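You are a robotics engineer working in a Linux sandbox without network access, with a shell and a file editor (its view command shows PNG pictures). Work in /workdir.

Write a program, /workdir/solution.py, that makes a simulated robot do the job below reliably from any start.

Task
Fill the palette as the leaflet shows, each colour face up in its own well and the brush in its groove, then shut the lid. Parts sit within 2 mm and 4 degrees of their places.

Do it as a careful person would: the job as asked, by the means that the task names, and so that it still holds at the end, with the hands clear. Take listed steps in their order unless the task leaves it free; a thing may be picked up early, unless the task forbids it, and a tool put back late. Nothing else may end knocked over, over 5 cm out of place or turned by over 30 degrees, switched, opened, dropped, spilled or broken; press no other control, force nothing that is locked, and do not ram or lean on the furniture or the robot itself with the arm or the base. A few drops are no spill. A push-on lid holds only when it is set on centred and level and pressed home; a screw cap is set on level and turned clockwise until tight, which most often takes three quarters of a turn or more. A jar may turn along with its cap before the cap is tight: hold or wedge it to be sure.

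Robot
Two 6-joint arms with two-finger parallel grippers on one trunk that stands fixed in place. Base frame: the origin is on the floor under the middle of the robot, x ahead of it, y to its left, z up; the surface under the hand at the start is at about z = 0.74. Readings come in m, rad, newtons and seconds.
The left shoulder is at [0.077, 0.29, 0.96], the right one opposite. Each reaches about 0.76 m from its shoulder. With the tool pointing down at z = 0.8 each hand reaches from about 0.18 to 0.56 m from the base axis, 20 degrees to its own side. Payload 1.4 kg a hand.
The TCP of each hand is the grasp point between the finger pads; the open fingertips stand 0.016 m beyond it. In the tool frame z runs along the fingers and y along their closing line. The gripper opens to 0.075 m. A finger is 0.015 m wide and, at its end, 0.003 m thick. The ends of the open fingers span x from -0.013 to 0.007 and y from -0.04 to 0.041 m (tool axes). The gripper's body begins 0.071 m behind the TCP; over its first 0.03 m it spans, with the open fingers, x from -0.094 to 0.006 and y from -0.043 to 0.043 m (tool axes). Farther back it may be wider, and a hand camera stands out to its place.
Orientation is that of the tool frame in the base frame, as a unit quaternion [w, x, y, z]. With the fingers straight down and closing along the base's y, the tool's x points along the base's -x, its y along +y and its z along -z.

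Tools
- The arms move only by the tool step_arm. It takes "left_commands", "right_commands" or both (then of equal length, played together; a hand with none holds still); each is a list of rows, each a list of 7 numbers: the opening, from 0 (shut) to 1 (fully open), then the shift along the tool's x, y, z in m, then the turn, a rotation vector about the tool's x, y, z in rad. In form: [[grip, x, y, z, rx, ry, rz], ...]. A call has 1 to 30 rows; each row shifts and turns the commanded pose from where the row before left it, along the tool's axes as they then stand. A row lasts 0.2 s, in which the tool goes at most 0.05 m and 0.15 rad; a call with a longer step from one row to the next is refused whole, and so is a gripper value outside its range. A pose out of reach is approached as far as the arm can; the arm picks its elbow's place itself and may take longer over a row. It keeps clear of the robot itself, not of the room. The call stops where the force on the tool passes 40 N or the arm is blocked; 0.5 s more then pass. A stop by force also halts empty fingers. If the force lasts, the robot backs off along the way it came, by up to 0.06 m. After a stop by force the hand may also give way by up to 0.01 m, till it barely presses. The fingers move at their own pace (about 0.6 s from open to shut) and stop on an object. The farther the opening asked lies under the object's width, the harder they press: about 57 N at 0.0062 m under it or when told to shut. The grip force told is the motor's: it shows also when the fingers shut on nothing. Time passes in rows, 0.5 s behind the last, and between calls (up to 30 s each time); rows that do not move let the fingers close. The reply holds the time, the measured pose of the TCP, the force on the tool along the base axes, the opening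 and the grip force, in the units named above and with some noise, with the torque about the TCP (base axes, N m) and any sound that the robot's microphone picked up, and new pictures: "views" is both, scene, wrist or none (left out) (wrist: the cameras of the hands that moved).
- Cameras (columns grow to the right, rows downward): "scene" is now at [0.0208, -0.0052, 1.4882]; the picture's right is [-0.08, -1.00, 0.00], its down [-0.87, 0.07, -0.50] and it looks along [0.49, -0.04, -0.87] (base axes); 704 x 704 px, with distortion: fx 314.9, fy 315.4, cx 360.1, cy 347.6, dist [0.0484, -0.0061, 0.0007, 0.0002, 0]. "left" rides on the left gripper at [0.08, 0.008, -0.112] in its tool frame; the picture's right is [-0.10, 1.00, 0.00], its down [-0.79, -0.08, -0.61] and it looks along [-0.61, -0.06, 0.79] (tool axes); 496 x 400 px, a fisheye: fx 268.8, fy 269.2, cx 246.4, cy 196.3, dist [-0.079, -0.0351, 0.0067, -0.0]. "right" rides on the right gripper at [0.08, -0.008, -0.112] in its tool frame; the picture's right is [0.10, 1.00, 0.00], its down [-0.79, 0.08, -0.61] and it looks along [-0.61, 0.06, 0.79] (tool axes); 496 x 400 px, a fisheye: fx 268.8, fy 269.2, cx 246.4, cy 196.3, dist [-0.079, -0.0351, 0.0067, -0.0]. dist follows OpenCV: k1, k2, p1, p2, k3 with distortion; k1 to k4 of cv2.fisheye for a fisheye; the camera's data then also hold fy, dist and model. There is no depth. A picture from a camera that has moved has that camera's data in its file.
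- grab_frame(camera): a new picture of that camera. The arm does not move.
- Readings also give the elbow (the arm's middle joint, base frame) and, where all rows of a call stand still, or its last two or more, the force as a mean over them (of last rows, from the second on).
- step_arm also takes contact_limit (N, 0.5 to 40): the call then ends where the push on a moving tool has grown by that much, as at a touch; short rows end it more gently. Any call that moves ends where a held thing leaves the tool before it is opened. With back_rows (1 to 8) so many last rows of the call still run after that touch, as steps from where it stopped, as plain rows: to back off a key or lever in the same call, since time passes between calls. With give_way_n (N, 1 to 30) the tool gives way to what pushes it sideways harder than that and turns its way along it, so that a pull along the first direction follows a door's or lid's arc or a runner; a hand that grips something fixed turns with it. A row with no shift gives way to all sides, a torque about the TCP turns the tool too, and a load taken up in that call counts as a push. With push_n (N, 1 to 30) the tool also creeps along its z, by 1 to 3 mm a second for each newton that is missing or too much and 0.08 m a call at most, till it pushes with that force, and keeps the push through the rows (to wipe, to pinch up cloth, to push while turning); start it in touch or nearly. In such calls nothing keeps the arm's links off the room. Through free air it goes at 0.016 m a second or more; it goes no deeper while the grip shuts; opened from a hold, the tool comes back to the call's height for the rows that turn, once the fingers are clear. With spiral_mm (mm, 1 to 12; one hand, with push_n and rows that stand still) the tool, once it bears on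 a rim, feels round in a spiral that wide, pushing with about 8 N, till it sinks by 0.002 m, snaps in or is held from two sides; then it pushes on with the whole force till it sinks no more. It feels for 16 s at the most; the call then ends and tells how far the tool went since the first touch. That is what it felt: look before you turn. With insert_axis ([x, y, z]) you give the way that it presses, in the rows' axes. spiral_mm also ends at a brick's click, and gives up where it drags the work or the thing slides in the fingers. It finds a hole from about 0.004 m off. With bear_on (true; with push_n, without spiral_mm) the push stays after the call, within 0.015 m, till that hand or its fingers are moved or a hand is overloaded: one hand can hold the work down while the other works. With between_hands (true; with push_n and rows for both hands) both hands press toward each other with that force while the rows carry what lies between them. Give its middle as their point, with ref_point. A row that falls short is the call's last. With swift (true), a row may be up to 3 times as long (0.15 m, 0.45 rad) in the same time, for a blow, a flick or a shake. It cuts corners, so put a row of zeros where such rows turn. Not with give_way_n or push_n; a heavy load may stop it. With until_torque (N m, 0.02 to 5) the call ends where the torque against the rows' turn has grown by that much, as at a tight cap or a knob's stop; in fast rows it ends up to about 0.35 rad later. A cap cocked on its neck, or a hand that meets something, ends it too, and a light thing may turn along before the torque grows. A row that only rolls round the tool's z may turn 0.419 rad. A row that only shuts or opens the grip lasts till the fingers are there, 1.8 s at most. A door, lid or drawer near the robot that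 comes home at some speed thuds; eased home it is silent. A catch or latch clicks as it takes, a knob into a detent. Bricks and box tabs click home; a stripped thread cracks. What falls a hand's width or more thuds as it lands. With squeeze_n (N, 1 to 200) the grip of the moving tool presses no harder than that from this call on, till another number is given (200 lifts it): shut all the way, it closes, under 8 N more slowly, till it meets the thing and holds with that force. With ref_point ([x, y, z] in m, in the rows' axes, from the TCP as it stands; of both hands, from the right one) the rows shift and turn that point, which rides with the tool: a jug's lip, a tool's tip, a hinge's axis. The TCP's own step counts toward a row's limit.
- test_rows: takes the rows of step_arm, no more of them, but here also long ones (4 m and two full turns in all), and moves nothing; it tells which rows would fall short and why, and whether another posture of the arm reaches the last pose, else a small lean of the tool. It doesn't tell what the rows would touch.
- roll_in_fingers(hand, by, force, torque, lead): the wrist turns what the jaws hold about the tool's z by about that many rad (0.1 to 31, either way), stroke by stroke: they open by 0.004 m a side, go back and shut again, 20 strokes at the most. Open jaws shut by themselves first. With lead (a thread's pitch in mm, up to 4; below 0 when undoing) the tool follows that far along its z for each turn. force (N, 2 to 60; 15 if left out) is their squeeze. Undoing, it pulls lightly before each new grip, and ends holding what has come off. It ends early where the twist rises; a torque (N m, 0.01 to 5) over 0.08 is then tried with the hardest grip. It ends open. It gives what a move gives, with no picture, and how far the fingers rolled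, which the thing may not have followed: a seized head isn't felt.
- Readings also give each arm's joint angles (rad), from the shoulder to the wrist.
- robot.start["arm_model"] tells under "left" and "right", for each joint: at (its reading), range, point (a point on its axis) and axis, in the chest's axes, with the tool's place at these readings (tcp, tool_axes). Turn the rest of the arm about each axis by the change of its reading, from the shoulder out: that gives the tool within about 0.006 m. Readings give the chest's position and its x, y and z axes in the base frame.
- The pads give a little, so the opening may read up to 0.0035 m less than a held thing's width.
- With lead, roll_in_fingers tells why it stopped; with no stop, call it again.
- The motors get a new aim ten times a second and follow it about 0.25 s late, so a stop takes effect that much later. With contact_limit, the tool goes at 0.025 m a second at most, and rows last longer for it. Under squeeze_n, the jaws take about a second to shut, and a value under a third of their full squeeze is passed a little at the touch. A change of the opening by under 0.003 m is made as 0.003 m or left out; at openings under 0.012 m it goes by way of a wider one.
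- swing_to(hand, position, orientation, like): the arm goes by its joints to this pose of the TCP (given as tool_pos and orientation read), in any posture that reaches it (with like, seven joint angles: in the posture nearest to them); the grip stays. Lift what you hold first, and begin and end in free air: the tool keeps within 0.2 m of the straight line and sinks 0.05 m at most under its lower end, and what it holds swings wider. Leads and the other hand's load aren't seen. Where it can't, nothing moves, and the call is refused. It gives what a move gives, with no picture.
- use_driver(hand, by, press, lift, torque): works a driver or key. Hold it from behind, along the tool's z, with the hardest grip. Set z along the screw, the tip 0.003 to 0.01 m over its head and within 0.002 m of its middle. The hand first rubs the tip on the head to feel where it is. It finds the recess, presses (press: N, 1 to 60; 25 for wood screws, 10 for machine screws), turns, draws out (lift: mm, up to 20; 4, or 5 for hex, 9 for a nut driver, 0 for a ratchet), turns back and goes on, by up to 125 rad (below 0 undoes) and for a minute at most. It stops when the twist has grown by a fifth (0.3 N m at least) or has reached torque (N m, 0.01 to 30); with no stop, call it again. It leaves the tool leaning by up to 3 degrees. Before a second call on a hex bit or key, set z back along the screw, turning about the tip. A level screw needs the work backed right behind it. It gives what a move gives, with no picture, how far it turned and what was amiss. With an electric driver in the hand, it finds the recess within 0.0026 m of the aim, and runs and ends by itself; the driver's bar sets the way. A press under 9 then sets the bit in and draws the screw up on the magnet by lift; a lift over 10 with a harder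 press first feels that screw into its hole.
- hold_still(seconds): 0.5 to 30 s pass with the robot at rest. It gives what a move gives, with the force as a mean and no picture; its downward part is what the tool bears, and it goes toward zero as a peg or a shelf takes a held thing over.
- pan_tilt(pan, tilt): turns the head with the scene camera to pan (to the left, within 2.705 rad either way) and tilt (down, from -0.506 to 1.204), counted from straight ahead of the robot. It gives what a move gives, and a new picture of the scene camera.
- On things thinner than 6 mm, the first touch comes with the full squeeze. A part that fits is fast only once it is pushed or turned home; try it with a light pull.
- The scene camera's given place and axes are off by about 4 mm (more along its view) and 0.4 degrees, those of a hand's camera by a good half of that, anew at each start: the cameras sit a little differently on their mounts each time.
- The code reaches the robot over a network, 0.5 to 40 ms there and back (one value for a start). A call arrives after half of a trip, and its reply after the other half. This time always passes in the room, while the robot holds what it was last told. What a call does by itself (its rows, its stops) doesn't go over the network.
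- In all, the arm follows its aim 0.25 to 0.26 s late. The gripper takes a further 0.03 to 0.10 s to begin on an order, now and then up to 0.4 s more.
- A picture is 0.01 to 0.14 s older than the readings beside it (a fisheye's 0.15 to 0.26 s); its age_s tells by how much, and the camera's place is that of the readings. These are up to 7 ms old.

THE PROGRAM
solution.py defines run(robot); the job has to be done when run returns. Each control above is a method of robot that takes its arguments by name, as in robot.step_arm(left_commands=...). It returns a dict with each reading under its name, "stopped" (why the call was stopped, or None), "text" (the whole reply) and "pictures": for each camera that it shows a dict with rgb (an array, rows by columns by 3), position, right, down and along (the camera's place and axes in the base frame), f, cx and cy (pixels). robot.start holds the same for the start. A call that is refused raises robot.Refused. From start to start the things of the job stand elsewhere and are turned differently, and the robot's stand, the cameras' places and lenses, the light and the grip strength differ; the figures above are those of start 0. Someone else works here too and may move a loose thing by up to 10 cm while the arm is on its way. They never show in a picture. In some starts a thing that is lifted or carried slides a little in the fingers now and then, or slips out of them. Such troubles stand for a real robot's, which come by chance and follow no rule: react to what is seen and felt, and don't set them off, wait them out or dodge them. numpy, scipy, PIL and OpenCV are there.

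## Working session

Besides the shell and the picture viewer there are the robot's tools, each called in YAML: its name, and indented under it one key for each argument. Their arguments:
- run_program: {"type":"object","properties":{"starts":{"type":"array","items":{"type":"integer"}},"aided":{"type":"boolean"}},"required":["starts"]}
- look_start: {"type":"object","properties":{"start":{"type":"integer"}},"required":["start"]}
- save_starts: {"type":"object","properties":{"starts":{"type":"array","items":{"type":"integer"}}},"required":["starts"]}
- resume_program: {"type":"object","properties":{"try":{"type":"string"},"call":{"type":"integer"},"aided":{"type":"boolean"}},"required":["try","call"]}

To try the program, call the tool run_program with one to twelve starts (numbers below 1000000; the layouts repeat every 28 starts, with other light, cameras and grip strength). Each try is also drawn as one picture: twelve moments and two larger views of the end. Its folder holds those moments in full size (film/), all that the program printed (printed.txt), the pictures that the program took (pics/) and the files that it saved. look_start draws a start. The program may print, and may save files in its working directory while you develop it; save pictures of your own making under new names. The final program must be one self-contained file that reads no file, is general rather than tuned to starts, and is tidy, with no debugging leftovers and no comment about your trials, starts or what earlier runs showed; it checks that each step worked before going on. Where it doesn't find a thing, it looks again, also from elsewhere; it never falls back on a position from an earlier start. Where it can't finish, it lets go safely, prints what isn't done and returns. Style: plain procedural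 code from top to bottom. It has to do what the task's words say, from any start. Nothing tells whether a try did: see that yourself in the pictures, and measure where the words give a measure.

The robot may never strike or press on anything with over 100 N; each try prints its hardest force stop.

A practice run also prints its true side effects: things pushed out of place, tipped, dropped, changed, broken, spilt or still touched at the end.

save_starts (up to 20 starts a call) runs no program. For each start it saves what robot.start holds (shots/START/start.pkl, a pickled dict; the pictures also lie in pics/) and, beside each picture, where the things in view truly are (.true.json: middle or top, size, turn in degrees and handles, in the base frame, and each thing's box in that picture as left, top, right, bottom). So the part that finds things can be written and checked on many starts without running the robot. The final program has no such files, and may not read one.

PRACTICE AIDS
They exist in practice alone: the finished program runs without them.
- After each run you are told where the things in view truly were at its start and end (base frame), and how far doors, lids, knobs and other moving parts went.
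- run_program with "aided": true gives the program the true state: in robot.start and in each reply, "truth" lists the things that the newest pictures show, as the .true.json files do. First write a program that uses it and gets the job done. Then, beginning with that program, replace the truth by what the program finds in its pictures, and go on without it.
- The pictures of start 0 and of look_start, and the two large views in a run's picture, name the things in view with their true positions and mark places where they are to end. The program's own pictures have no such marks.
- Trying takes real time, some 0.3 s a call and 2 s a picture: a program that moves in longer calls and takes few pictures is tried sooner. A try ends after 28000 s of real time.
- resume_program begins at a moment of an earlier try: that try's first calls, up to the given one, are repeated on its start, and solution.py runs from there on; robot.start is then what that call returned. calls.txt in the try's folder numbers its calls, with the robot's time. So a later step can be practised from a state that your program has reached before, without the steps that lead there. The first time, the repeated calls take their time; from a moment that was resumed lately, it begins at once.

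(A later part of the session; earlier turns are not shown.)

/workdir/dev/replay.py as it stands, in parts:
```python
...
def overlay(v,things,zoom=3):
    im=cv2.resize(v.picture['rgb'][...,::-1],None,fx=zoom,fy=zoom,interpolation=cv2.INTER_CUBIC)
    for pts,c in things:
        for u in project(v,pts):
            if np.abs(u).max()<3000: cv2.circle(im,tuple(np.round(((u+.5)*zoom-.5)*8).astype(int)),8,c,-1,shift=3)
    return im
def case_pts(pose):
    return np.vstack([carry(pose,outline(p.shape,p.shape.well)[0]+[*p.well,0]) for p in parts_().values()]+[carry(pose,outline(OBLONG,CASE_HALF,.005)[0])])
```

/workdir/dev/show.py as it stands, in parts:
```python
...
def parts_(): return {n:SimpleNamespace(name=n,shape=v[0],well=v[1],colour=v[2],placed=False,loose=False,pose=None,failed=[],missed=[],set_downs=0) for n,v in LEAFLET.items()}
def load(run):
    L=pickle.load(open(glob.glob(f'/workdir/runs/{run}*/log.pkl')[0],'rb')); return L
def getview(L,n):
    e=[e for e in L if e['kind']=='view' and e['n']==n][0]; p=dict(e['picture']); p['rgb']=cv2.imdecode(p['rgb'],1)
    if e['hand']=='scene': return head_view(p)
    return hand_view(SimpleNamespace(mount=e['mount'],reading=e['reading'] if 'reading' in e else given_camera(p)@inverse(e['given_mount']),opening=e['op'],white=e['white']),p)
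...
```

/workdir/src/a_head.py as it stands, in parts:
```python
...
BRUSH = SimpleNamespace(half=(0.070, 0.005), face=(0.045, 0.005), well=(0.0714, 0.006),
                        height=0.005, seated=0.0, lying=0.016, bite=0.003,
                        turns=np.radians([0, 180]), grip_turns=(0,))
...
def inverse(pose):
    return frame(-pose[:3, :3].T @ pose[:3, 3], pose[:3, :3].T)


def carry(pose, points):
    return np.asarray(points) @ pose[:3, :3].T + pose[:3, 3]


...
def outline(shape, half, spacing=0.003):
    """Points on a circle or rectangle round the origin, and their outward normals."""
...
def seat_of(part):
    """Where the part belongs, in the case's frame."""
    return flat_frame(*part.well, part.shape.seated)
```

run_program:
  starts: [237,243,32,35,53,54,29,30]
  aided: true

```text
start 237: the program ran to its end; ended at 1338 s after 1115 calls; force stops 0; side effects: none; picture: runs/041_start237/film.png
truly, at the start (base frame, m): palette case middle [0.587, -0.06, 0.745], turned 176.0 degrees; round colour pan middle [0.48, 0.247, 0.748], turned -93.0 degrees; round colour pan middle [0.537, -0.34, 0.748], turned -85.0 degrees; round colour pan middle [0.544, 0.176, 0.748], turned -93.0 degrees; round colour pan middle [0.473, 0.112, 0.748], turned -93.0 degrees; round colour pan middle [0.477, 0.18, 0.748], turned -93.0 degrees; round colour pan middle [0.548, 0.244, 0.748], turned -93.0 degrees; round colour pan middle [0.519, -0.265, 0.748], turned -16.0 degrees; round colour pan middle [0.541, 0.109, 0.748], turned -93.0 degrees; oblong powder pan middle [0.478, -0.449, 0.748], turned -85.0 degrees; oblong powder pan middle [0.545, -0.428, 0.748], turned -85.0 degrees; double-ended brush middle [0.465, -0.322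, 0.756], turned -85.0 degrees; palette lid middle [0.58, -0.151, 0.81], turned to 108.7 degrees (shut 0.0, open 108.0); face cloth middle [0.546, 0.416, 0.758], its own corners [[0.644, 0.504, 0.756], [0.455, 0.505, 0.747], [0.446, 0.353, 0.747], [0.644, 0.326, 0.751]], 39% lying open; face cloth tray middle [0.545, 0.415, 0.76], turned -90.0 degrees; pan and brush tray middle [0.505, -0.361, 0.748], turned -85.0 degrees
truly, at the end (base frame, m): palette case middle [0.546, -0.064, 0.745], turned 175.0 degrees; round colour pan middle [0.634, -0.107, 0.75], turned -89.0 degrees; round colour pan middle [0.594, -0.104, 0.75], turned -113.0 degrees; round colour pan middle [0.554, -0.101, 0.75], turned 25.0 degrees; round colour pan middle [0.514, -0.097, 0.75], turned -178.0 degrees; round colour pan middle [0.637, -0.068, 0.75], turned -75.0 degrees; round colour pan middle [0.597, -0.064, 0.75], turned 13.0 degrees; round colour pan middle [0.558, -0.06, 0.75], turned 13.0 degrees; round colour pan middle [0.518, -0.056, 0.75], turned -20.0 degrees; oblong powder pan middle [0.461, -0.092, 0.75], turned -5.0 degrees; oblong powder pan middle [0.464, -0.052, 0.75], turned -5.0 degrees; double-ended brush middle [0.552, -0.022, 0.753], turned 175.0 degrees; pan and brush tray middle [0.505, -0.361, 0.748], turned -85.0 degrees; face cloth middle [0.546, 0.416, 0.758], its own corners [[0.644, 0.504, 0.756], [0.455, 0.505, 0.747], [0.446, 0.353, 0.747], [0.644, 0.326, 0.751]], 39% lying open; face cloth tray middle [0.545, 0.415, 0.76], turned -90.0 degrees; pressed pan tray middle [0.511, 0.178, 0.745], turned -93.0 degrees
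truly, parts that move: palette lid turns from 0 (shut) to 108 (open) degrees: 108.7 at the start, 0.3 to 110 on the way, 0.3 at the end

start 243: the program ran to its end; ended at 1031 s after 846 calls; force stops 0; side effects: none; picture: runs/041_start243/film.png
truly, at the start (base frame, m): palette case middle [0.501, 0.029, 0.745], turned -131.0 degrees; round colour pan middle [0.477, 0.349, 0.748], turned -86.0 degrees; round colour pan middle [0.539, -0.247, 0.748], turned -88.0 degrees; round colour pan middle [0.55, 0.286, 0.748], turned -86.0 degrees; round colour pan middle [0.487, 0.213, 0.748], turned -86.0 degrees; round colour pan middle [0.482, 0.281, 0.748], turned -86.0 degrees; round colour pan middle [0.545, 0.353, 0.748], turned -86.0 degrees; round colour pan middle [0.537, -0.18, 0.748], turned -88.0 degrees; round colour pan middle [0.554, 0.218, 0.748], turned -86.0 degrees; oblong powder pan middle [0.474, -0.353, 0.748], turned -88.0 degrees; oblong powder pan middle [0.542, -0.335, 0.748], turned -88.0 degrees; double-ended brush middle [0.468, -0.225, 0.756], turned -88.0 degrees; face cloth middle [0.546, 0.516, 0.758], its own corners [[0.644, 0.604, 0.756], [0.455, 0.605, 0.747], [0.446, 0.453, 0.747], [0.644, 0.426, 0.751]], 39% lying open; face cloth tray middle [0.545, 0.515, 0.76], turned -90.0 degrees; pan and brush tray middle [0.506, -0.267, 0.748], turned -88.0 degrees; pressed pan tray middle [0.516, 0.283, 0.745], turned -86.0 degrees
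truly, at the end (base frame, m): palette case middle [0.501, 0.029, 0.745], turned -131.0 degrees; round colour pan middle [0.588, 0.074, 0.75], turned -126.0 degrees; round colour pan middle [0.561, 0.044, 0.75], turned -176.0 degrees; round colour pan middle [0.535, 0.014, 0.75], turned -120.0 degrees; round colour pan middle [0.509, -0.016, 0.75], turned -143.0 degrees; round colour pan middle [0.557, 0.101, 0.75], turned 149.0 degrees; round colour pan middle [0.531, 0.071, 0.75], turned 89.0 degrees; round colour pan middle [0.505, 0.041, 0.75], turned 149.0 degrees; round colour pan middle [0.478, 0.01, 0.75], turned 97.0 degrees; oblong powder pan middle [0.473, -0.056, 0.75], turned -132.0 degrees; oblong powder pan middle [0.443, -0.031, 0.75], turned -131.0 degrees; double-ended brush middle [0.471, 0.057, 0.751], turned -132.0 degrees; face cloth middle [0.546, 0.516, 0.758], its own corners [[0.644, 0.604, 0.756], [0.455, 0.605, 0.747], [0.446, 0.453, 0.747], [0.644, 0.426, 0.751]], 39% lying open; face cloth tray middle [0.545, 0.515, 0.76], turned -90.0 degrees; pan and brush tray middle [0.506, -0.267, 0.748], turned -88.0 degrees; pressed pan tray middle [0.516, 0.283, 0.745], turned -86.0 degrees
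truly, parts that move: palette lid turns from 0 (shut) to 108 (open) degrees: 108.7 at the start, -0 to 109.2 on the way, -0 at the end

start 32: the program ran to its end; ended at 1313 s after 1047 calls; force stops 0; side effects: none; picture: runs/041_start32/film.png
truly, at the start (base frame, m): palette case middle [0.549, -0.081, 0.745], turned -82.0 degrees; round colour pan middle [0.471, 0.254, 0.748], turned -86.0 degrees; round colour pan middle [0.554, -0.337, 0.748], turned -90.0 degrees; round colour pan middle [0.543, 0.19, 0.748], turned -86.0 degrees; round colour pan middle [0.48, 0.118, 0.748], turned -86.0 degrees; round colour pan middle [0.476, 0.186, 0.748], turned -86.0 degrees; round colour pan middle [0.539, 0.258, 0.748], turned -86.0 degrees; round colour pan middle [0.558, -0.254, 0.748], turned -109.0 degrees; round colour pan middle [0.548, 0.123, 0.748], turned -86.0 degrees; oblong powder pan middle [0.485, -0.44, 0.748], turned -90.0 degrees; oblong powder pan middle [0.554, -0.425, 0.748], turned -90.0 degrees; double-ended brush middle [0.484, -0.312, 0.756], turned -90.0 degrees; pan and brush tray middle [0.52, -0.355, 0.748], turned -90.0 degrees; face cloth middle [0.546, 0.416, 0.758], its own corners [[0.644, 0.504, 0.756], [0.455, 0.505, 0.747], [0.446, 0.353, 0.747], [0.644, 0.326, 0.751]], 39% lying open; face cloth tray middle [0.545, 0.415, 0.76], turned -90.0 degrees
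truly, at the end (base frame, m): palette case middle [0.529, -0.092, 0.745], turned -83.0 degrees; round colour pan middle [0.554, 0.002, 0.75], turned -50.0 degrees; round colour pan middle [0.558, -0.038, 0.75], turned -71.0 degrees; round colour pan middle [0.563, -0.077, 0.75], turned 32.0 degrees; round colour pan middle [0.568, -0.117, 0.75], turned -116.0 degrees; round colour pan middle [0.512, -0.003, 0.75], turned -138.0 degrees; round colour pan middle [0.518, -0.043, 0.75], turned -73.0 degrees; round colour pan middle [0.523, -0.082, 0.75], turned -88.0 degrees; round colour pan middle [0.528, -0.122, 0.75], turned -117.0 degrees; oblong powder pan middle [0.574, -0.17, 0.75], turned -83.0 degrees; oblong powder pan middle [0.535, -0.175, 0.75], turned -83.0 degrees; double-ended brush middle [0.487, -0.099, 0.751], turned -83.0 degrees; pan and brush tray middle [0.52, -0.355, 0.748], turned -90.0 degrees; face cloth middle [0.546, 0.416, 0.758], its own corners [[0.644, 0.504, 0.756], [0.455, 0.505, 0.747], [0.446, 0.353, 0.747], [0.644, 0.326, 0.751]], 39% lying open; face cloth tray middle [0.545, 0.415, 0.76], turned -90.0 degrees; pressed pan tray middle [0.51, 0.188, 0.745], turned -86.0 degrees
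truly, parts that move: palette lid turns from 0 (shut) to 108 (open) degrees: 108.7 at the start, -0 to 110 on the way, -0 at the end

start 35: the program ran to its end; ended at 966 s after 788 calls; force stops 0; side effects: none; picture: runs/041_start35/film.png
truly, at the start (base frame, m): palette case middle [0.482, -0.014, 0.745], turned -85.0 degrees; round colour pan middle [0.418, 0.309, 0.748], turned -86.0 degrees; round colour pan middle [0.492, -0.306, 0.748], turned -85.0 degrees; round colour pan middle [0.491, 0.246, 0.748], turned -86.0 degrees; round colour pan middle [0.428, 0.173, 0.748], turned -86.0 degrees; round colour pan middle [0.423, 0.241, 0.748], turned -86.0 degrees; round colour pan middle [0.486, 0.314, 0.748], turned -86.0 degrees; round colour pan middle [0.45, -0.228, 0.748], turned 96.0 degrees; round colour pan middle [0.496, 0.178, 0.748], turned -86.0 degrees; oblong powder pan middle [0.433, -0.415, 0.748], turned -85.0 degrees; oblong powder pan middle [0.5, -0.393, 0.748], turned -85.0 degrees; double-ended brush middle [0.42, -0.287, 0.756], turned -85.0 degrees; face cloth middle [0.496, 0.466, 0.758], its own corners [[0.594, 0.554, 0.756], [0.405, 0.555, 0.747], [0.396, 0.403, 0.747], [0.594, 0.376, 0.751]], 39% lying open; face cloth tray middle [0.495, 0.465, 0.76], turned -90.0 degrees; pan and brush tray middle [0.46, -0.327, 0.748], turned -85.0 degrees; palette lid middle [0.572, -0.006, 0.81], turned to 108.4 degrees (shut 0.0, open 108.0)
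truly, at the end (base frame, m): palette case middle [0.482, -0.014, 0.745], turned -85.0 degrees; round colour pan middle [0.509, 0.08, 0.75], turned 122.0 degrees; round colour pan middle [0.513, 0.04, 0.75], turned -78.0 degrees; round colour pan middle [0.516, 0.001, 0.75], turned -97.0 degrees; round colour pan middle [0.519, -0.04, 0.75], turned -35.0 degrees; round colour pan middle [0.469, 0.077, 0.75], turned 169.0 degrees; round colour pan middle [0.473, 0.037, 0.75], turned 89.0 degrees; round colour pan middle [0.476, -0.004, 0.75], turned -84.0 degrees; round colour pan middle [0.479, -0.042, 0.75], turned 27.0 degrees; oblong powder pan middle [0.523, -0.093, 0.75], turned -85.0 degrees; oblong powder pan middle [0.484, -0.097, 0.75], turned 94.0 degrees; double-ended brush middle [0.44, -0.018, 0.751], turned -85.0 degrees; face cloth middle [0.496, 0.466, 0.758], its own corners [[0.594, 0.554, 0.756], [0.405, 0.555, 0.747], [0.396, 0.403, 0.747], [0.594, 0.376, 0.751]], 39% lying open; face cloth tray middle [0.495, 0.465, 0.76], turned -90.0 degrees; pan and brush tray middle [0.46, -0.327, 0.748], turned -85.0 degrees; pressed pan tray middle [0.457, 0.244, 0.745], turned -86.0 degrees
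truly, parts that move: palette lid turns from 0 (shut) to 108 (open) degrees: 108.4 at the start, -0 to 109.4 on the way, -0 at the end

start 53: the program ran to its end; ended at 946 s after 817 calls; force stops 1, the hardest at 40 N; side effects: none; picture: runs/041_start53/film.png
truly, at the start (base frame, m): palette case middle [0.536, -0.03, 0.745], turned -60.0 degrees; round colour pan middle [0.436, 0.298, 0.748], turned -90.0 degrees; round colour pan middle [0.49, -0.297, 0.748], turned -93.0 degrees; round colour pan middle [0.504, 0.23, 0.748], turned -90.0 degrees; round colour pan middle [0.436, 0.162, 0.748], turned -90.0 degrees; round colour pan middle [0.436, 0.23, 0.748], turned -90.0 degrees; round colour pan middle [0.504, 0.298, 0.748], turned -90.0 degrees; round colour pan middle [0.493, -0.23, 0.748], turned -93.0 degrees; round colour pan middle [0.504, 0.162, 0.748], turned -90.0 degrees; oblong powder pan middle [0.416, -0.397, 0.748], turned -93.0 degrees; oblong powder pan middle [0.486, -0.385, 0.748], turned -93.0 degrees; double-ended brush middle [0.421, -0.269, 0.756], turned -93.0 degrees; pan and brush tray middle [0.455, -0.314, 0.748], turned -93.0 degrees; palette lid middle [0.615, 0.016, 0.81], turned to 108.7 degrees (shut 0.0, open 108.0); face cloth middle [0.496, 0.466, 0.758], its own corners [[0.594, 0.554, 0.756], [0.405, 0.555, 0.747], [0.396, 0.403, 0.747], [0.594, 0.376, 0.751]], 39% lying open; face cloth tray middle [0.495, 0.465, 0.76], turned -90.0 degrees
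truly, at the end (base frame, m): palette case middle [0.536, -0.03, 0.745], turned -60.0 degrees; round colour pan middle [0.52, 0.067, 0.75], turned -50.0 degrees; round colour pan middle [0.541, 0.031, 0.75], turned -60.0 degrees; round colour pan middle [0.561, -0.002, 0.75], turned -72.0 degrees; round colour pan middle [0.582, -0.037, 0.75], turned -93.0 degrees; round colour pan middle [0.486, 0.046, 0.75], turned -139.0 degrees; round colour pan middle [0.506, 0.012, 0.75], turned -128.0 degrees; round colour pan middle [0.526, -0.022, 0.75], turned -85.0 degrees; round colour pan middle [0.547, -0.058, 0.75], turned -149.0 degrees; oblong powder pan middle [0.608, -0.084, 0.75], turned -60.0 degrees; oblong powder pan middle [0.573, -0.104, 0.75], turned -59.0 degrees; double-ended brush middle [0.502, -0.052, 0.751], turned 121.0 degrees; face cloth middle [0.496, 0.466, 0.758], its own corners [[0.594, 0.554, 0.756], [0.405, 0.555, 0.747], [0.396, 0.403, 0.747], [0.594, 0.376, 0.751]], 39% lying open; face cloth tray middle [0.495, 0.465, 0.76], turned -90.0 degrees; pan and brush tray middle [0.456, -0.314, 0.748], turned -93.0 degrees; pressed pan tray middle [0.47, 0.23, 0.745], turned -90.0 degrees
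truly, parts that move: palette lid turns from 0 (shut) to 108 (open) degrees: 108.7 at the start, -0 to 109.6 on the way, -0 at the end

start 54: the program ran to its end; ended at 1129 s after 977 calls; force stops 0; side effects: none; picture: runs/041_start54/film.png
truly, at the start (base frame, m): palette case middle [0.543, -0.121, 0.745], turned -104.0 degrees; round colour pan middle [0.489, 0.209, 0.748], turned -97.0 degrees; round colour pan middle [0.53, -0.395, 0.748], turned -83.0 degrees; round colour pan middle [0.548, 0.132, 0.748], turned -97.0 degrees; round colour pan middle [0.472, 0.074, 0.748], turned -97.0 degrees; round colour pan middle [0.48, 0.141, 0.748], turned -97.0 degrees; round colour pan middle [0.556, 0.2, 0.748], turned -97.0 degrees; round colour pan middle [0.522, -0.329, 0.748], turned -83.0 degrees; round colour pan middle [0.539, 0.065, 0.748], turned -97.0 degrees; oblong powder pan middle [0.475, -0.506, 0.748], turned -83.0 degrees; oblong powder pan middle [0.541, -0.482, 0.748], turned -83.0 degrees; double-ended brush middle [0.457, -0.379, 0.756], turned -83.0 degrees; face cloth middle [0.546, 0.366, 0.758], its own corners [[0.644, 0.454, 0.756], [0.455, 0.455, 0.747], [0.446, 0.303, 0.747], [0.644, 0.276, 0.751]], 39% lying open; pan and brush tray middle [0.499, -0.417, 0.748], turned -83.0 degrees; palette lid middle [0.632, -0.142, 0.81], turned to 108.4 degrees (shut 0.0, open 108.0); face cloth tray middle [0.545, 0.365, 0.76], turned -90.0 degrees
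truly, at the end (base frame, m): palette case middle [0.544, -0.121, 0.745], turned -104.0 degrees; round colour pan middle [0.599, -0.041, 0.75], turned -132.0 degrees; round colour pan middle [0.59, -0.08, 0.75], turned -96.0 degrees; round colour pan middle [0.581, -0.119, 0.75], turned -94.0 degrees; round colour pan middle [0.571, -0.158, 0.75], turned -122.0 degrees; round colour pan middle [0.56, -0.031, 0.75], turned -72.0 degrees; round colour pan middle [0.55, -0.07, 0.75], turned 25.0 degrees; round colour pan middle [0.541, -0.109, 0.75], turned -19.0 degrees; round colour pan middle [0.531, -0.148, 0.75], turned 81.0 degrees; oblong powder pan middle [0.558, -0.209, 0.75], turned -104.0 degrees; oblong powder pan middle [0.52, -0.201, 0.75], turned -104.0 degrees; double-ended brush middle [0.503, -0.11, 0.751], turned 76.0 degrees; pan and brush tray middle [0.498, -0.418, 0.748], turned -82.0 degrees; face cloth middle [0.546, 0.366, 0.758], its own corners [[0.644, 0.454, 0.756], [0.455, 0.455, 0.747], [0.446, 0.303, 0.747], [0.644, 0.276, 0.751]], 39% lying open; face cloth tray middle [0.545, 0.365, 0.76], turned -90.0 degrees
truly, parts that move: palette lid turns from 0 (shut) to 108 (open) degrees: 108.4 at the start, 0 to 109.2 on the way, -0 at the end

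start 29: the program ran to its end; ended at 889 s after 725 calls; force stops 0; side effects: none; picture: runs/041_start29/film.png
truly, at the start (base frame, m): palette case middle [0.466, -0.015, 0.745], turned -85.0 degrees; round colour pan middle [0.418, 0.297, 0.748], turned -88.0 degrees; round colour pan middle [0.497, -0.292, 0.748], turned -90.0 degrees; round colour pan middle [0.488, 0.231, 0.748], turned -88.0 degrees; round colour pan middle [0.423, 0.161, 0.748], turned -88.0 degrees; round colour pan middle [0.42, 0.229, 0.748], turned -88.0 degrees; round colour pan middle [0.486, 0.299, 0.748], turned -88.0 degrees; round colour pan middle [0.497, -0.225, 0.748], turned -90.0 degrees; round colour pan middle [0.491, 0.163, 0.748], turned -88.0 degrees; oblong powder pan middle [0.428, -0.395, 0.748], turned -90.0 degrees; oblong powder pan middle [0.497, -0.38, 0.748], turned -90.0 degrees; double-ended brush middle [0.427, -0.267, 0.756], turned -90.0 degrees; face cloth middle [0.496, 0.466, 0.758], its own corners [[0.594, 0.554, 0.756], [0.405, 0.555, 0.747], [0.396, 0.403, 0.747], [0.594, 0.376, 0.751]], 39% lying open; face cloth tray middle [0.495, 0.465, 0.76], turned -90.0 degrees; palette lid middle [0.557, -0.007, 0.81], turned to 108.4 degrees (shut 0.0, open 108.0); pan and brush tray middle [0.463, -0.31, 0.748], turned -90.0 degrees
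truly, at the end (base frame, m): palette case middle [0.467, -0.016, 0.745], turned -85.0 degrees; round colour pan middle [0.493, 0.077, 0.75], turned 174.0 degrees; round colour pan middle [0.497, 0.037, 0.75], turned -74.0 degrees; round colour pan middle [0.501, -0.003, 0.75], turned -82.0 degrees; round colour pan middle [0.504, -0.043, 0.75], turned -82.0 degrees; round colour pan middle [0.454, 0.073, 0.75], turned 143.0 degrees; round colour pan middle [0.458, 0.034, 0.75], turned 152.0 degrees; round colour pan middle [0.46, -0.006, 0.75], turned 49.0 degrees; round colour pan middle [0.464, -0.046, 0.75], turned 165.0 degrees; oblong powder pan middle [0.508, -0.095, 0.75], turned -85.0 degrees; oblong powder pan middle [0.47, -0.099, 0.75], turned 95.0 degrees; double-ended brush middle [0.425, -0.019, 0.751], turned -85.0 degrees; face cloth middle [0.496, 0.466, 0.758], its own corners [[0.594, 0.554, 0.756], [0.405, 0.555, 0.747], [0.396, 0.403, 0.747], [0.594, 0.376, 0.751]], 39% lying open; face cloth tray middle [0.495, 0.465, 0.76], turned -90.0 degrees; pan and brush tray middle [0.463, -0.31, 0.748], turned -90.0 degrees; pressed pan tray middle [0.455, 0.23, 0.745], turned -88.0 degrees
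truly, parts that move: palette lid turns from 0 (shut) to 108 (open) degrees: 108.4 at the start, -0 to 108.9 on the way, -0 at the end

start 30: the program ran to its end; ended at 1154 s after 950 calls; force stops 0; side effects: none; picture: runs/041_start30/film.png
truly, at the start (base frame, m): palette case middle [0.478, 0.01, 0.745], turned -3.0 degrees; round colour pan middle [0.459, 0.268, 0.748], turned -83.0 degrees; round colour pan middle [0.546, -0.293, 0.748], turned -98.0 degrees; round colour pan middle [0.535, 0.21, 0.748], turned -83.0 degrees; round colour pan middle [0.476, 0.134, 0.748], turned -83.0 degrees; round colour pan middle [0.467, 0.201, 0.748], turned -83.0 degrees; round colour pan middle [0.526, 0.277, 0.748], turned -83.0 degrees; round colour pan middle [0.569, -0.229, 0.748], turned 58.0 degrees; round colour pan middle [0.543, 0.142, 0.748], turned -83.0 degrees; oblong powder pan middle [0.464, -0.386, 0.748], turned -98.0 degrees; oblong powder pan middle [0.534, -0.38, 0.748], turned -98.0 degrees; double-ended brush middle [0.48, -0.259, 0.756], turned -98.0 degrees; palette lid middle [0.482, 0.102, 0.81], turned to 108.7 degrees (shut 0.0, open 108.0); pressed pan tray middle [0.501, 0.205, 0.745], turned -83.0 degrees; pan and brush tray middle [0.51, -0.306, 0.748], turned -98.0 degrees; face cloth middle [0.546, 0.466, 0.758], its own corners [[0.644, 0.554, 0.756], [0.455, 0.555, 0.747], [0.446, 0.403, 0.747], [0.644, 0.376, 0.751]], 39% lying open
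truly, at the end (base frame, m): palette case middle [0.438, 0.009, 0.745], turned -2.0 degrees; round colour pan middle [0.347, 0.046, 0.75], turned -124.0 degrees; round colour pan middle [0.387, 0.046, 0.75], turned -13.0 degrees; round colour pan middle [0.428, 0.044, 0.75], turned 106.0 degrees; round colour pan middle [0.468, 0.044, 0.75], turned 100.0 degrees; round colour pan middle [0.346, 0.006, 0.75], turned -79.0 degrees; round colour pan middle [0.387, 0.005, 0.75], turned -151.0 degrees; round colour pan middle [0.427, 0.004, 0.75], turned 48.0 degrees; round colour pan middle [0.467, 0.004, 0.75], turned 34.0 degrees; oblong powder pan middle [0.521, 0.041, 0.75], turned -2.0 degrees; oblong powder pan middle [0.521, 0.002, 0.75], turned 178.0 degrees; double-ended brush middle [0.438, -0.032, 0.751], turned 179.0 degrees; face cloth middle [0.546, 0.466, 0.758], its own corners [[0.644, 0.554, 0.756], [0.455, 0.555, 0.747], [0.446, 0.403, 0.747], [0.644, 0.376, 0.751]], 39% lying open; face cloth tray middle [0.545, 0.465, 0.76], turned -90.0 degrees; pan and brush tray middle [0.51, -0.306, 0.748], turned -98.0 degrees; pressed pan tray middle [0.501, 0.205, 0.745], turned -83.0 degrees
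truly, parts that move: palette lid turns from 0 (shut) to 108 (open) degrees: 108.7 at the start, -0 to 110 on the way, -0 at the end
```

```bash
cd /workdir/runs; for d in 041_*; do echo "== $d $(cat $d/printed.txt | head -3)"; grep -E "lies in|seated\? brush|lid|pressed|REFUSED|!|BAD|SLIP|NOT IN" $d/dev.txt | cut -c1-170; done; echo; sed -n '/== brush/,$p' 041_start237/dev.txt | grep -v restated | cut -c1-260 | tail -40
```

```text
== 041_start237 
#253 lies in? True TRUTH [-2. -1.  2.] tilt 15
#255 lid right 2.3 [ 0.47 -0.18  0.82  0.28  0.35  0.  ] [ 85. -23.  10.]
#257 over lid True 0.95 [ 45.1 -48.7  28.1]
#257 on lid? True [ 43.  -50.7  15.9]  [-1.1 -1.7  0.8]
#257    ! 1328.5 right None ['heard: click']
#257 pressed [-5.9 -4.1 16.8] heard: click
== 041_start243 
#45 BAD GRIP 0.0
#220 lies in? True TRUTH [-1. -0.  0.] tilt 15
#222 lid right 2.5 [ 0.54 -0.12  0.82  0.36  0.35  0.  ] [ 85. -23.  10.]
#224 over lid True 0.98 [ 22.6 -51.3  26.5]
#224 on lid? True [ 20.5 -49.9  15.3]  [-1.2 -0.9  2.6]
#224    ! 1022.2 right None ['heard: click']
#224 pressed [-3.7 -2.4  7.6] heard: click
== 041_start29 
#198 lies in? True TRUTH [-1. -2.  0.] tilt 15
#200 lid left 5.5 [ 0.61  0.08  0.83 -0.38  0.61  0.  ] [-85. -35.  10.]
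#202 over lid True 0.96 [ -1.  -40.1  25.2]
#202 on lid? True [  0.5 -47.5  13.7]  [ 0.6 -0.2  3.1]
#202    ! 879.9 left None ['heard: click']
#202 pressed [-3.6  2.6 17.3] heard: click
== 041_start30 
#244 lies in? True TRUTH [1. 0. 0.] tilt 15
#246 lid left 1.4 [ 0.45  0.13  0.82 -0.4   0.35  0.  ] [  0. -23.  10.]
#248 over lid True 0.89 [  7.7 -36.6  22.5]
#248 on lid? True [  7.4 -47.6  13.2]  [1.2 0.6 4.1]
#248    ! 1145.5 left None ['heard: click']
#248 pressed [-1.4  2.7  5.3] heard: click
== 041_start32 
#284 lies in? True TRUTH [ 2. -1.  0.] tilt 20
#286 lid right 8.8 [ 0.7  -0.14  0.83  0.24  0.87  0.  ] [ 85. -45.  10.]
#288 over lid True 0.99 [-10.8 -40.6  28.6]
#288 on lid? True [-12.2 -47.4  15.5]  [-1.6 -0.9  3. ]
#288    ! 1304.6 right None ['heard: click']
#288 pressed [-3.3 -2.1 16.2] heard: click
== 041_start35 
#218 lies in? True TRUTH [ 0. -0.  0.] tilt 15
#220 lid left 6.5 [ 0.63  0.08  0.82 -0.36  0.7   0.  ] [-85. -35.  10.]
#222 over lid True 0.95 [-15.9 -38.2  16.8]
#222 on lid? True [-16.4 -48.1  12.8]  [ 1.4 -1.   4.1]
#222    ! 956.9 left None ['heard: click']
#222 pressed [-1.6  1.3  7. ] heard: click
== 041_start53 
#204 lies in? True TRUTH [2. 1. 0.] tilt 15
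#206 lid left 6.3 [ 0.62  0.12  0.83 -0.31  0.61  0.  ] [-85. -35.  10.]
#208 over lid True 0.97 [-34.4 -40.8  31. ]
#208 on lid? True [-34.6 -48.1  16. ]  [0.3 0.8 2.9]
#208    ! 937.7 left stopped in row 2 (left hand): the force on the tool passed its limit at 40 N (the readings are from after the stop); the commanded pose is now the me
#208 pressed [ 4.7 -1.3 -0.1] heard: click
== 041_start54 
#130 BAD GRIP 0.0
#241 lies in? True TRUTH [-1.  0.  0.] tilt 15
#243 lid right 6.9 [ 0.67 -0.24  0.84  0.1   0.7   0.  ] [ 85. -45.  10.]
#245 over lid True 0.97 [  0.5 -35.9  28.4]
#245 on lid? True [  0.6 -47.7  15.4]  [-1.9 -0.5  2.6]
#245    ! 1121.1 right None ['heard: click']
#245 pressed [-2.4 -1.  10.1] heard: click

#228 == brush right turn 0.0 lean 0 stop [9.3 3.6 1.3]
#229 spot brush 0.95
#229 skew [3.66 16.58 -1.45 | 0.0 -0.5 -2.9] aim [ 0.48 -0.32  0.8   1.7  -0.    0.  ]
#231 round [1.9 0.8 0.8] [6, 4]
#232 round [ 1.1 -0.1 -0.4] [4, 1]
#233 shut 0.0084 [-1.07 0.00 -0.23 | 0.0 0.7 0.0] range 0.4
#233 spot cost 2.9 0.0 1.8 right
#233 set down at [0.32 0.02 0.74 0.7  0.01 0.  ]
#235 head brush 0.83 [0.329 0.026]
#235 == brush right turn 0.0 lean 30  [5.3 2.  1.3]
#236 spot brush 0.85
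#236 skew [-18.10 5.99 -6.17 | 0.1 1.6 -4.1] aim [0.33 0.03 0.8  0.79 0.52 0.  ]
#238 round [-1.6  1.1  2. ] [5, 3]
#239 round [-0.3 -0.2  0.8] [3, 3]
#240 shut 0.0084 [0.01 0.00 -0.93 | 0.0 0.5 0.0] range -0.6
#241 watch 0.50 0.49
#242 watch 0.59 0.58
#243 watch 0.66 0.67
#244 case skew [15.30 8.87 -3.42 | -0.4 -1.8 -1.9] 0.94 aim [ 0.55 -0.03  0.78 -0.1   0.49 -0.01] cost 1.3
#246 laid [ 0.  0. -0.] [-1.  0.  0.] [3.84 -0.50 1.74 | -0.2 0.3 -0.2] tip 3.8 range 4.8 share 0.92 room 79 [7, 2, 2]
#247 released TRUTH [-2. -1.  2.] tilt 15
#248 push brush [-1.  0.  0.] 4.0 cost 1.3 [ 0.47 -0.02  0.75 -0.1   0.23  0.01] askew 0
#252 pushed (-14.6 0.4 0.7|2 -1 0) (-11.0 1.6 -0.5|1 -2 1) (-9.3 0.7 -0.8|1 -3 2) (-7.7 -0.2 -0.5|1 -2 2) (-5.0 -0.4 0.3|1 -2 2) (-3.4 0.2 -0.8|1 -2 3) (-0.9 0.5 1.1|1 -3 1) (1.1 0.3 0.6|1 -3 1) TRUTH [-2. -1.  2.] tilt 15
#253 spot case 0.50
#253 lies in? True TRUTH [-2. -1.  2.] tilt 15
#255 lid right 2.3 [ 0.47 -0.18  0.82  0.28  0.35  0.  ] [ 85. -23.  10.]
#257 spot case 0.69
#257 over lid True 0.95 [ 45.1 -48.7  28.1]
#257 on lid? True [ 43.  -50.7  15.9]  [-1.1 -1.7  0.8]
#257    ! 1328.5 right None ['heard: click']
#257 pressed [-5.9 -4.1 16.8] heard: click
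```

```bash
cd /workdir/dev; cat > t_b237.py <<'E'
from replay import *
L=load('041_start237'); part=parts_()['brush']
ims=[]
for n in (246,247,251,252,253):
    v=getview(L,n); cs=[e for e in L if e['kind']=='case' and e['n']==n]
    pts=[]
    if cs and n==253:
        seat=cs[-1]['pose']@seat_of(part); eye=carry(inverse(seat),v.camera[:3,3]); print(eye,np.degrees(np.arctan2(-eye[1],eye[2])),cs[-1]['share'])
        hid=BRUSH.face[1]*np.hypot(*eye[1:])/eye[2]
        rim,out=outline(BRUSH,(BRUSH.well[0]+.003,hid+.0015),.003)
        pts=[(carry(seat,rim),(0,255,0)),(carry(seat,rim+.007*out),(255,0,0)),(case_pts(cs[-1]['pose']),(0,255,255))]
        cv2.imwrite('/workdir/view/b.png',np.vstack([overlay(v,[],3)[100:800],overlay(v,pts,3)[100:800]]))
    ims.append(overlay(v,pts,1))
cv2.imwrite('/workdir/view/a.png',np.vstack([np.hstack(ims[:2]),np.hstack(ims[2:4])]))
E
python t_b237.py
```

```text
[ 0.03359441 -0.16116924  0.12791252] 51.56260603516944 0.9706855791962175
```

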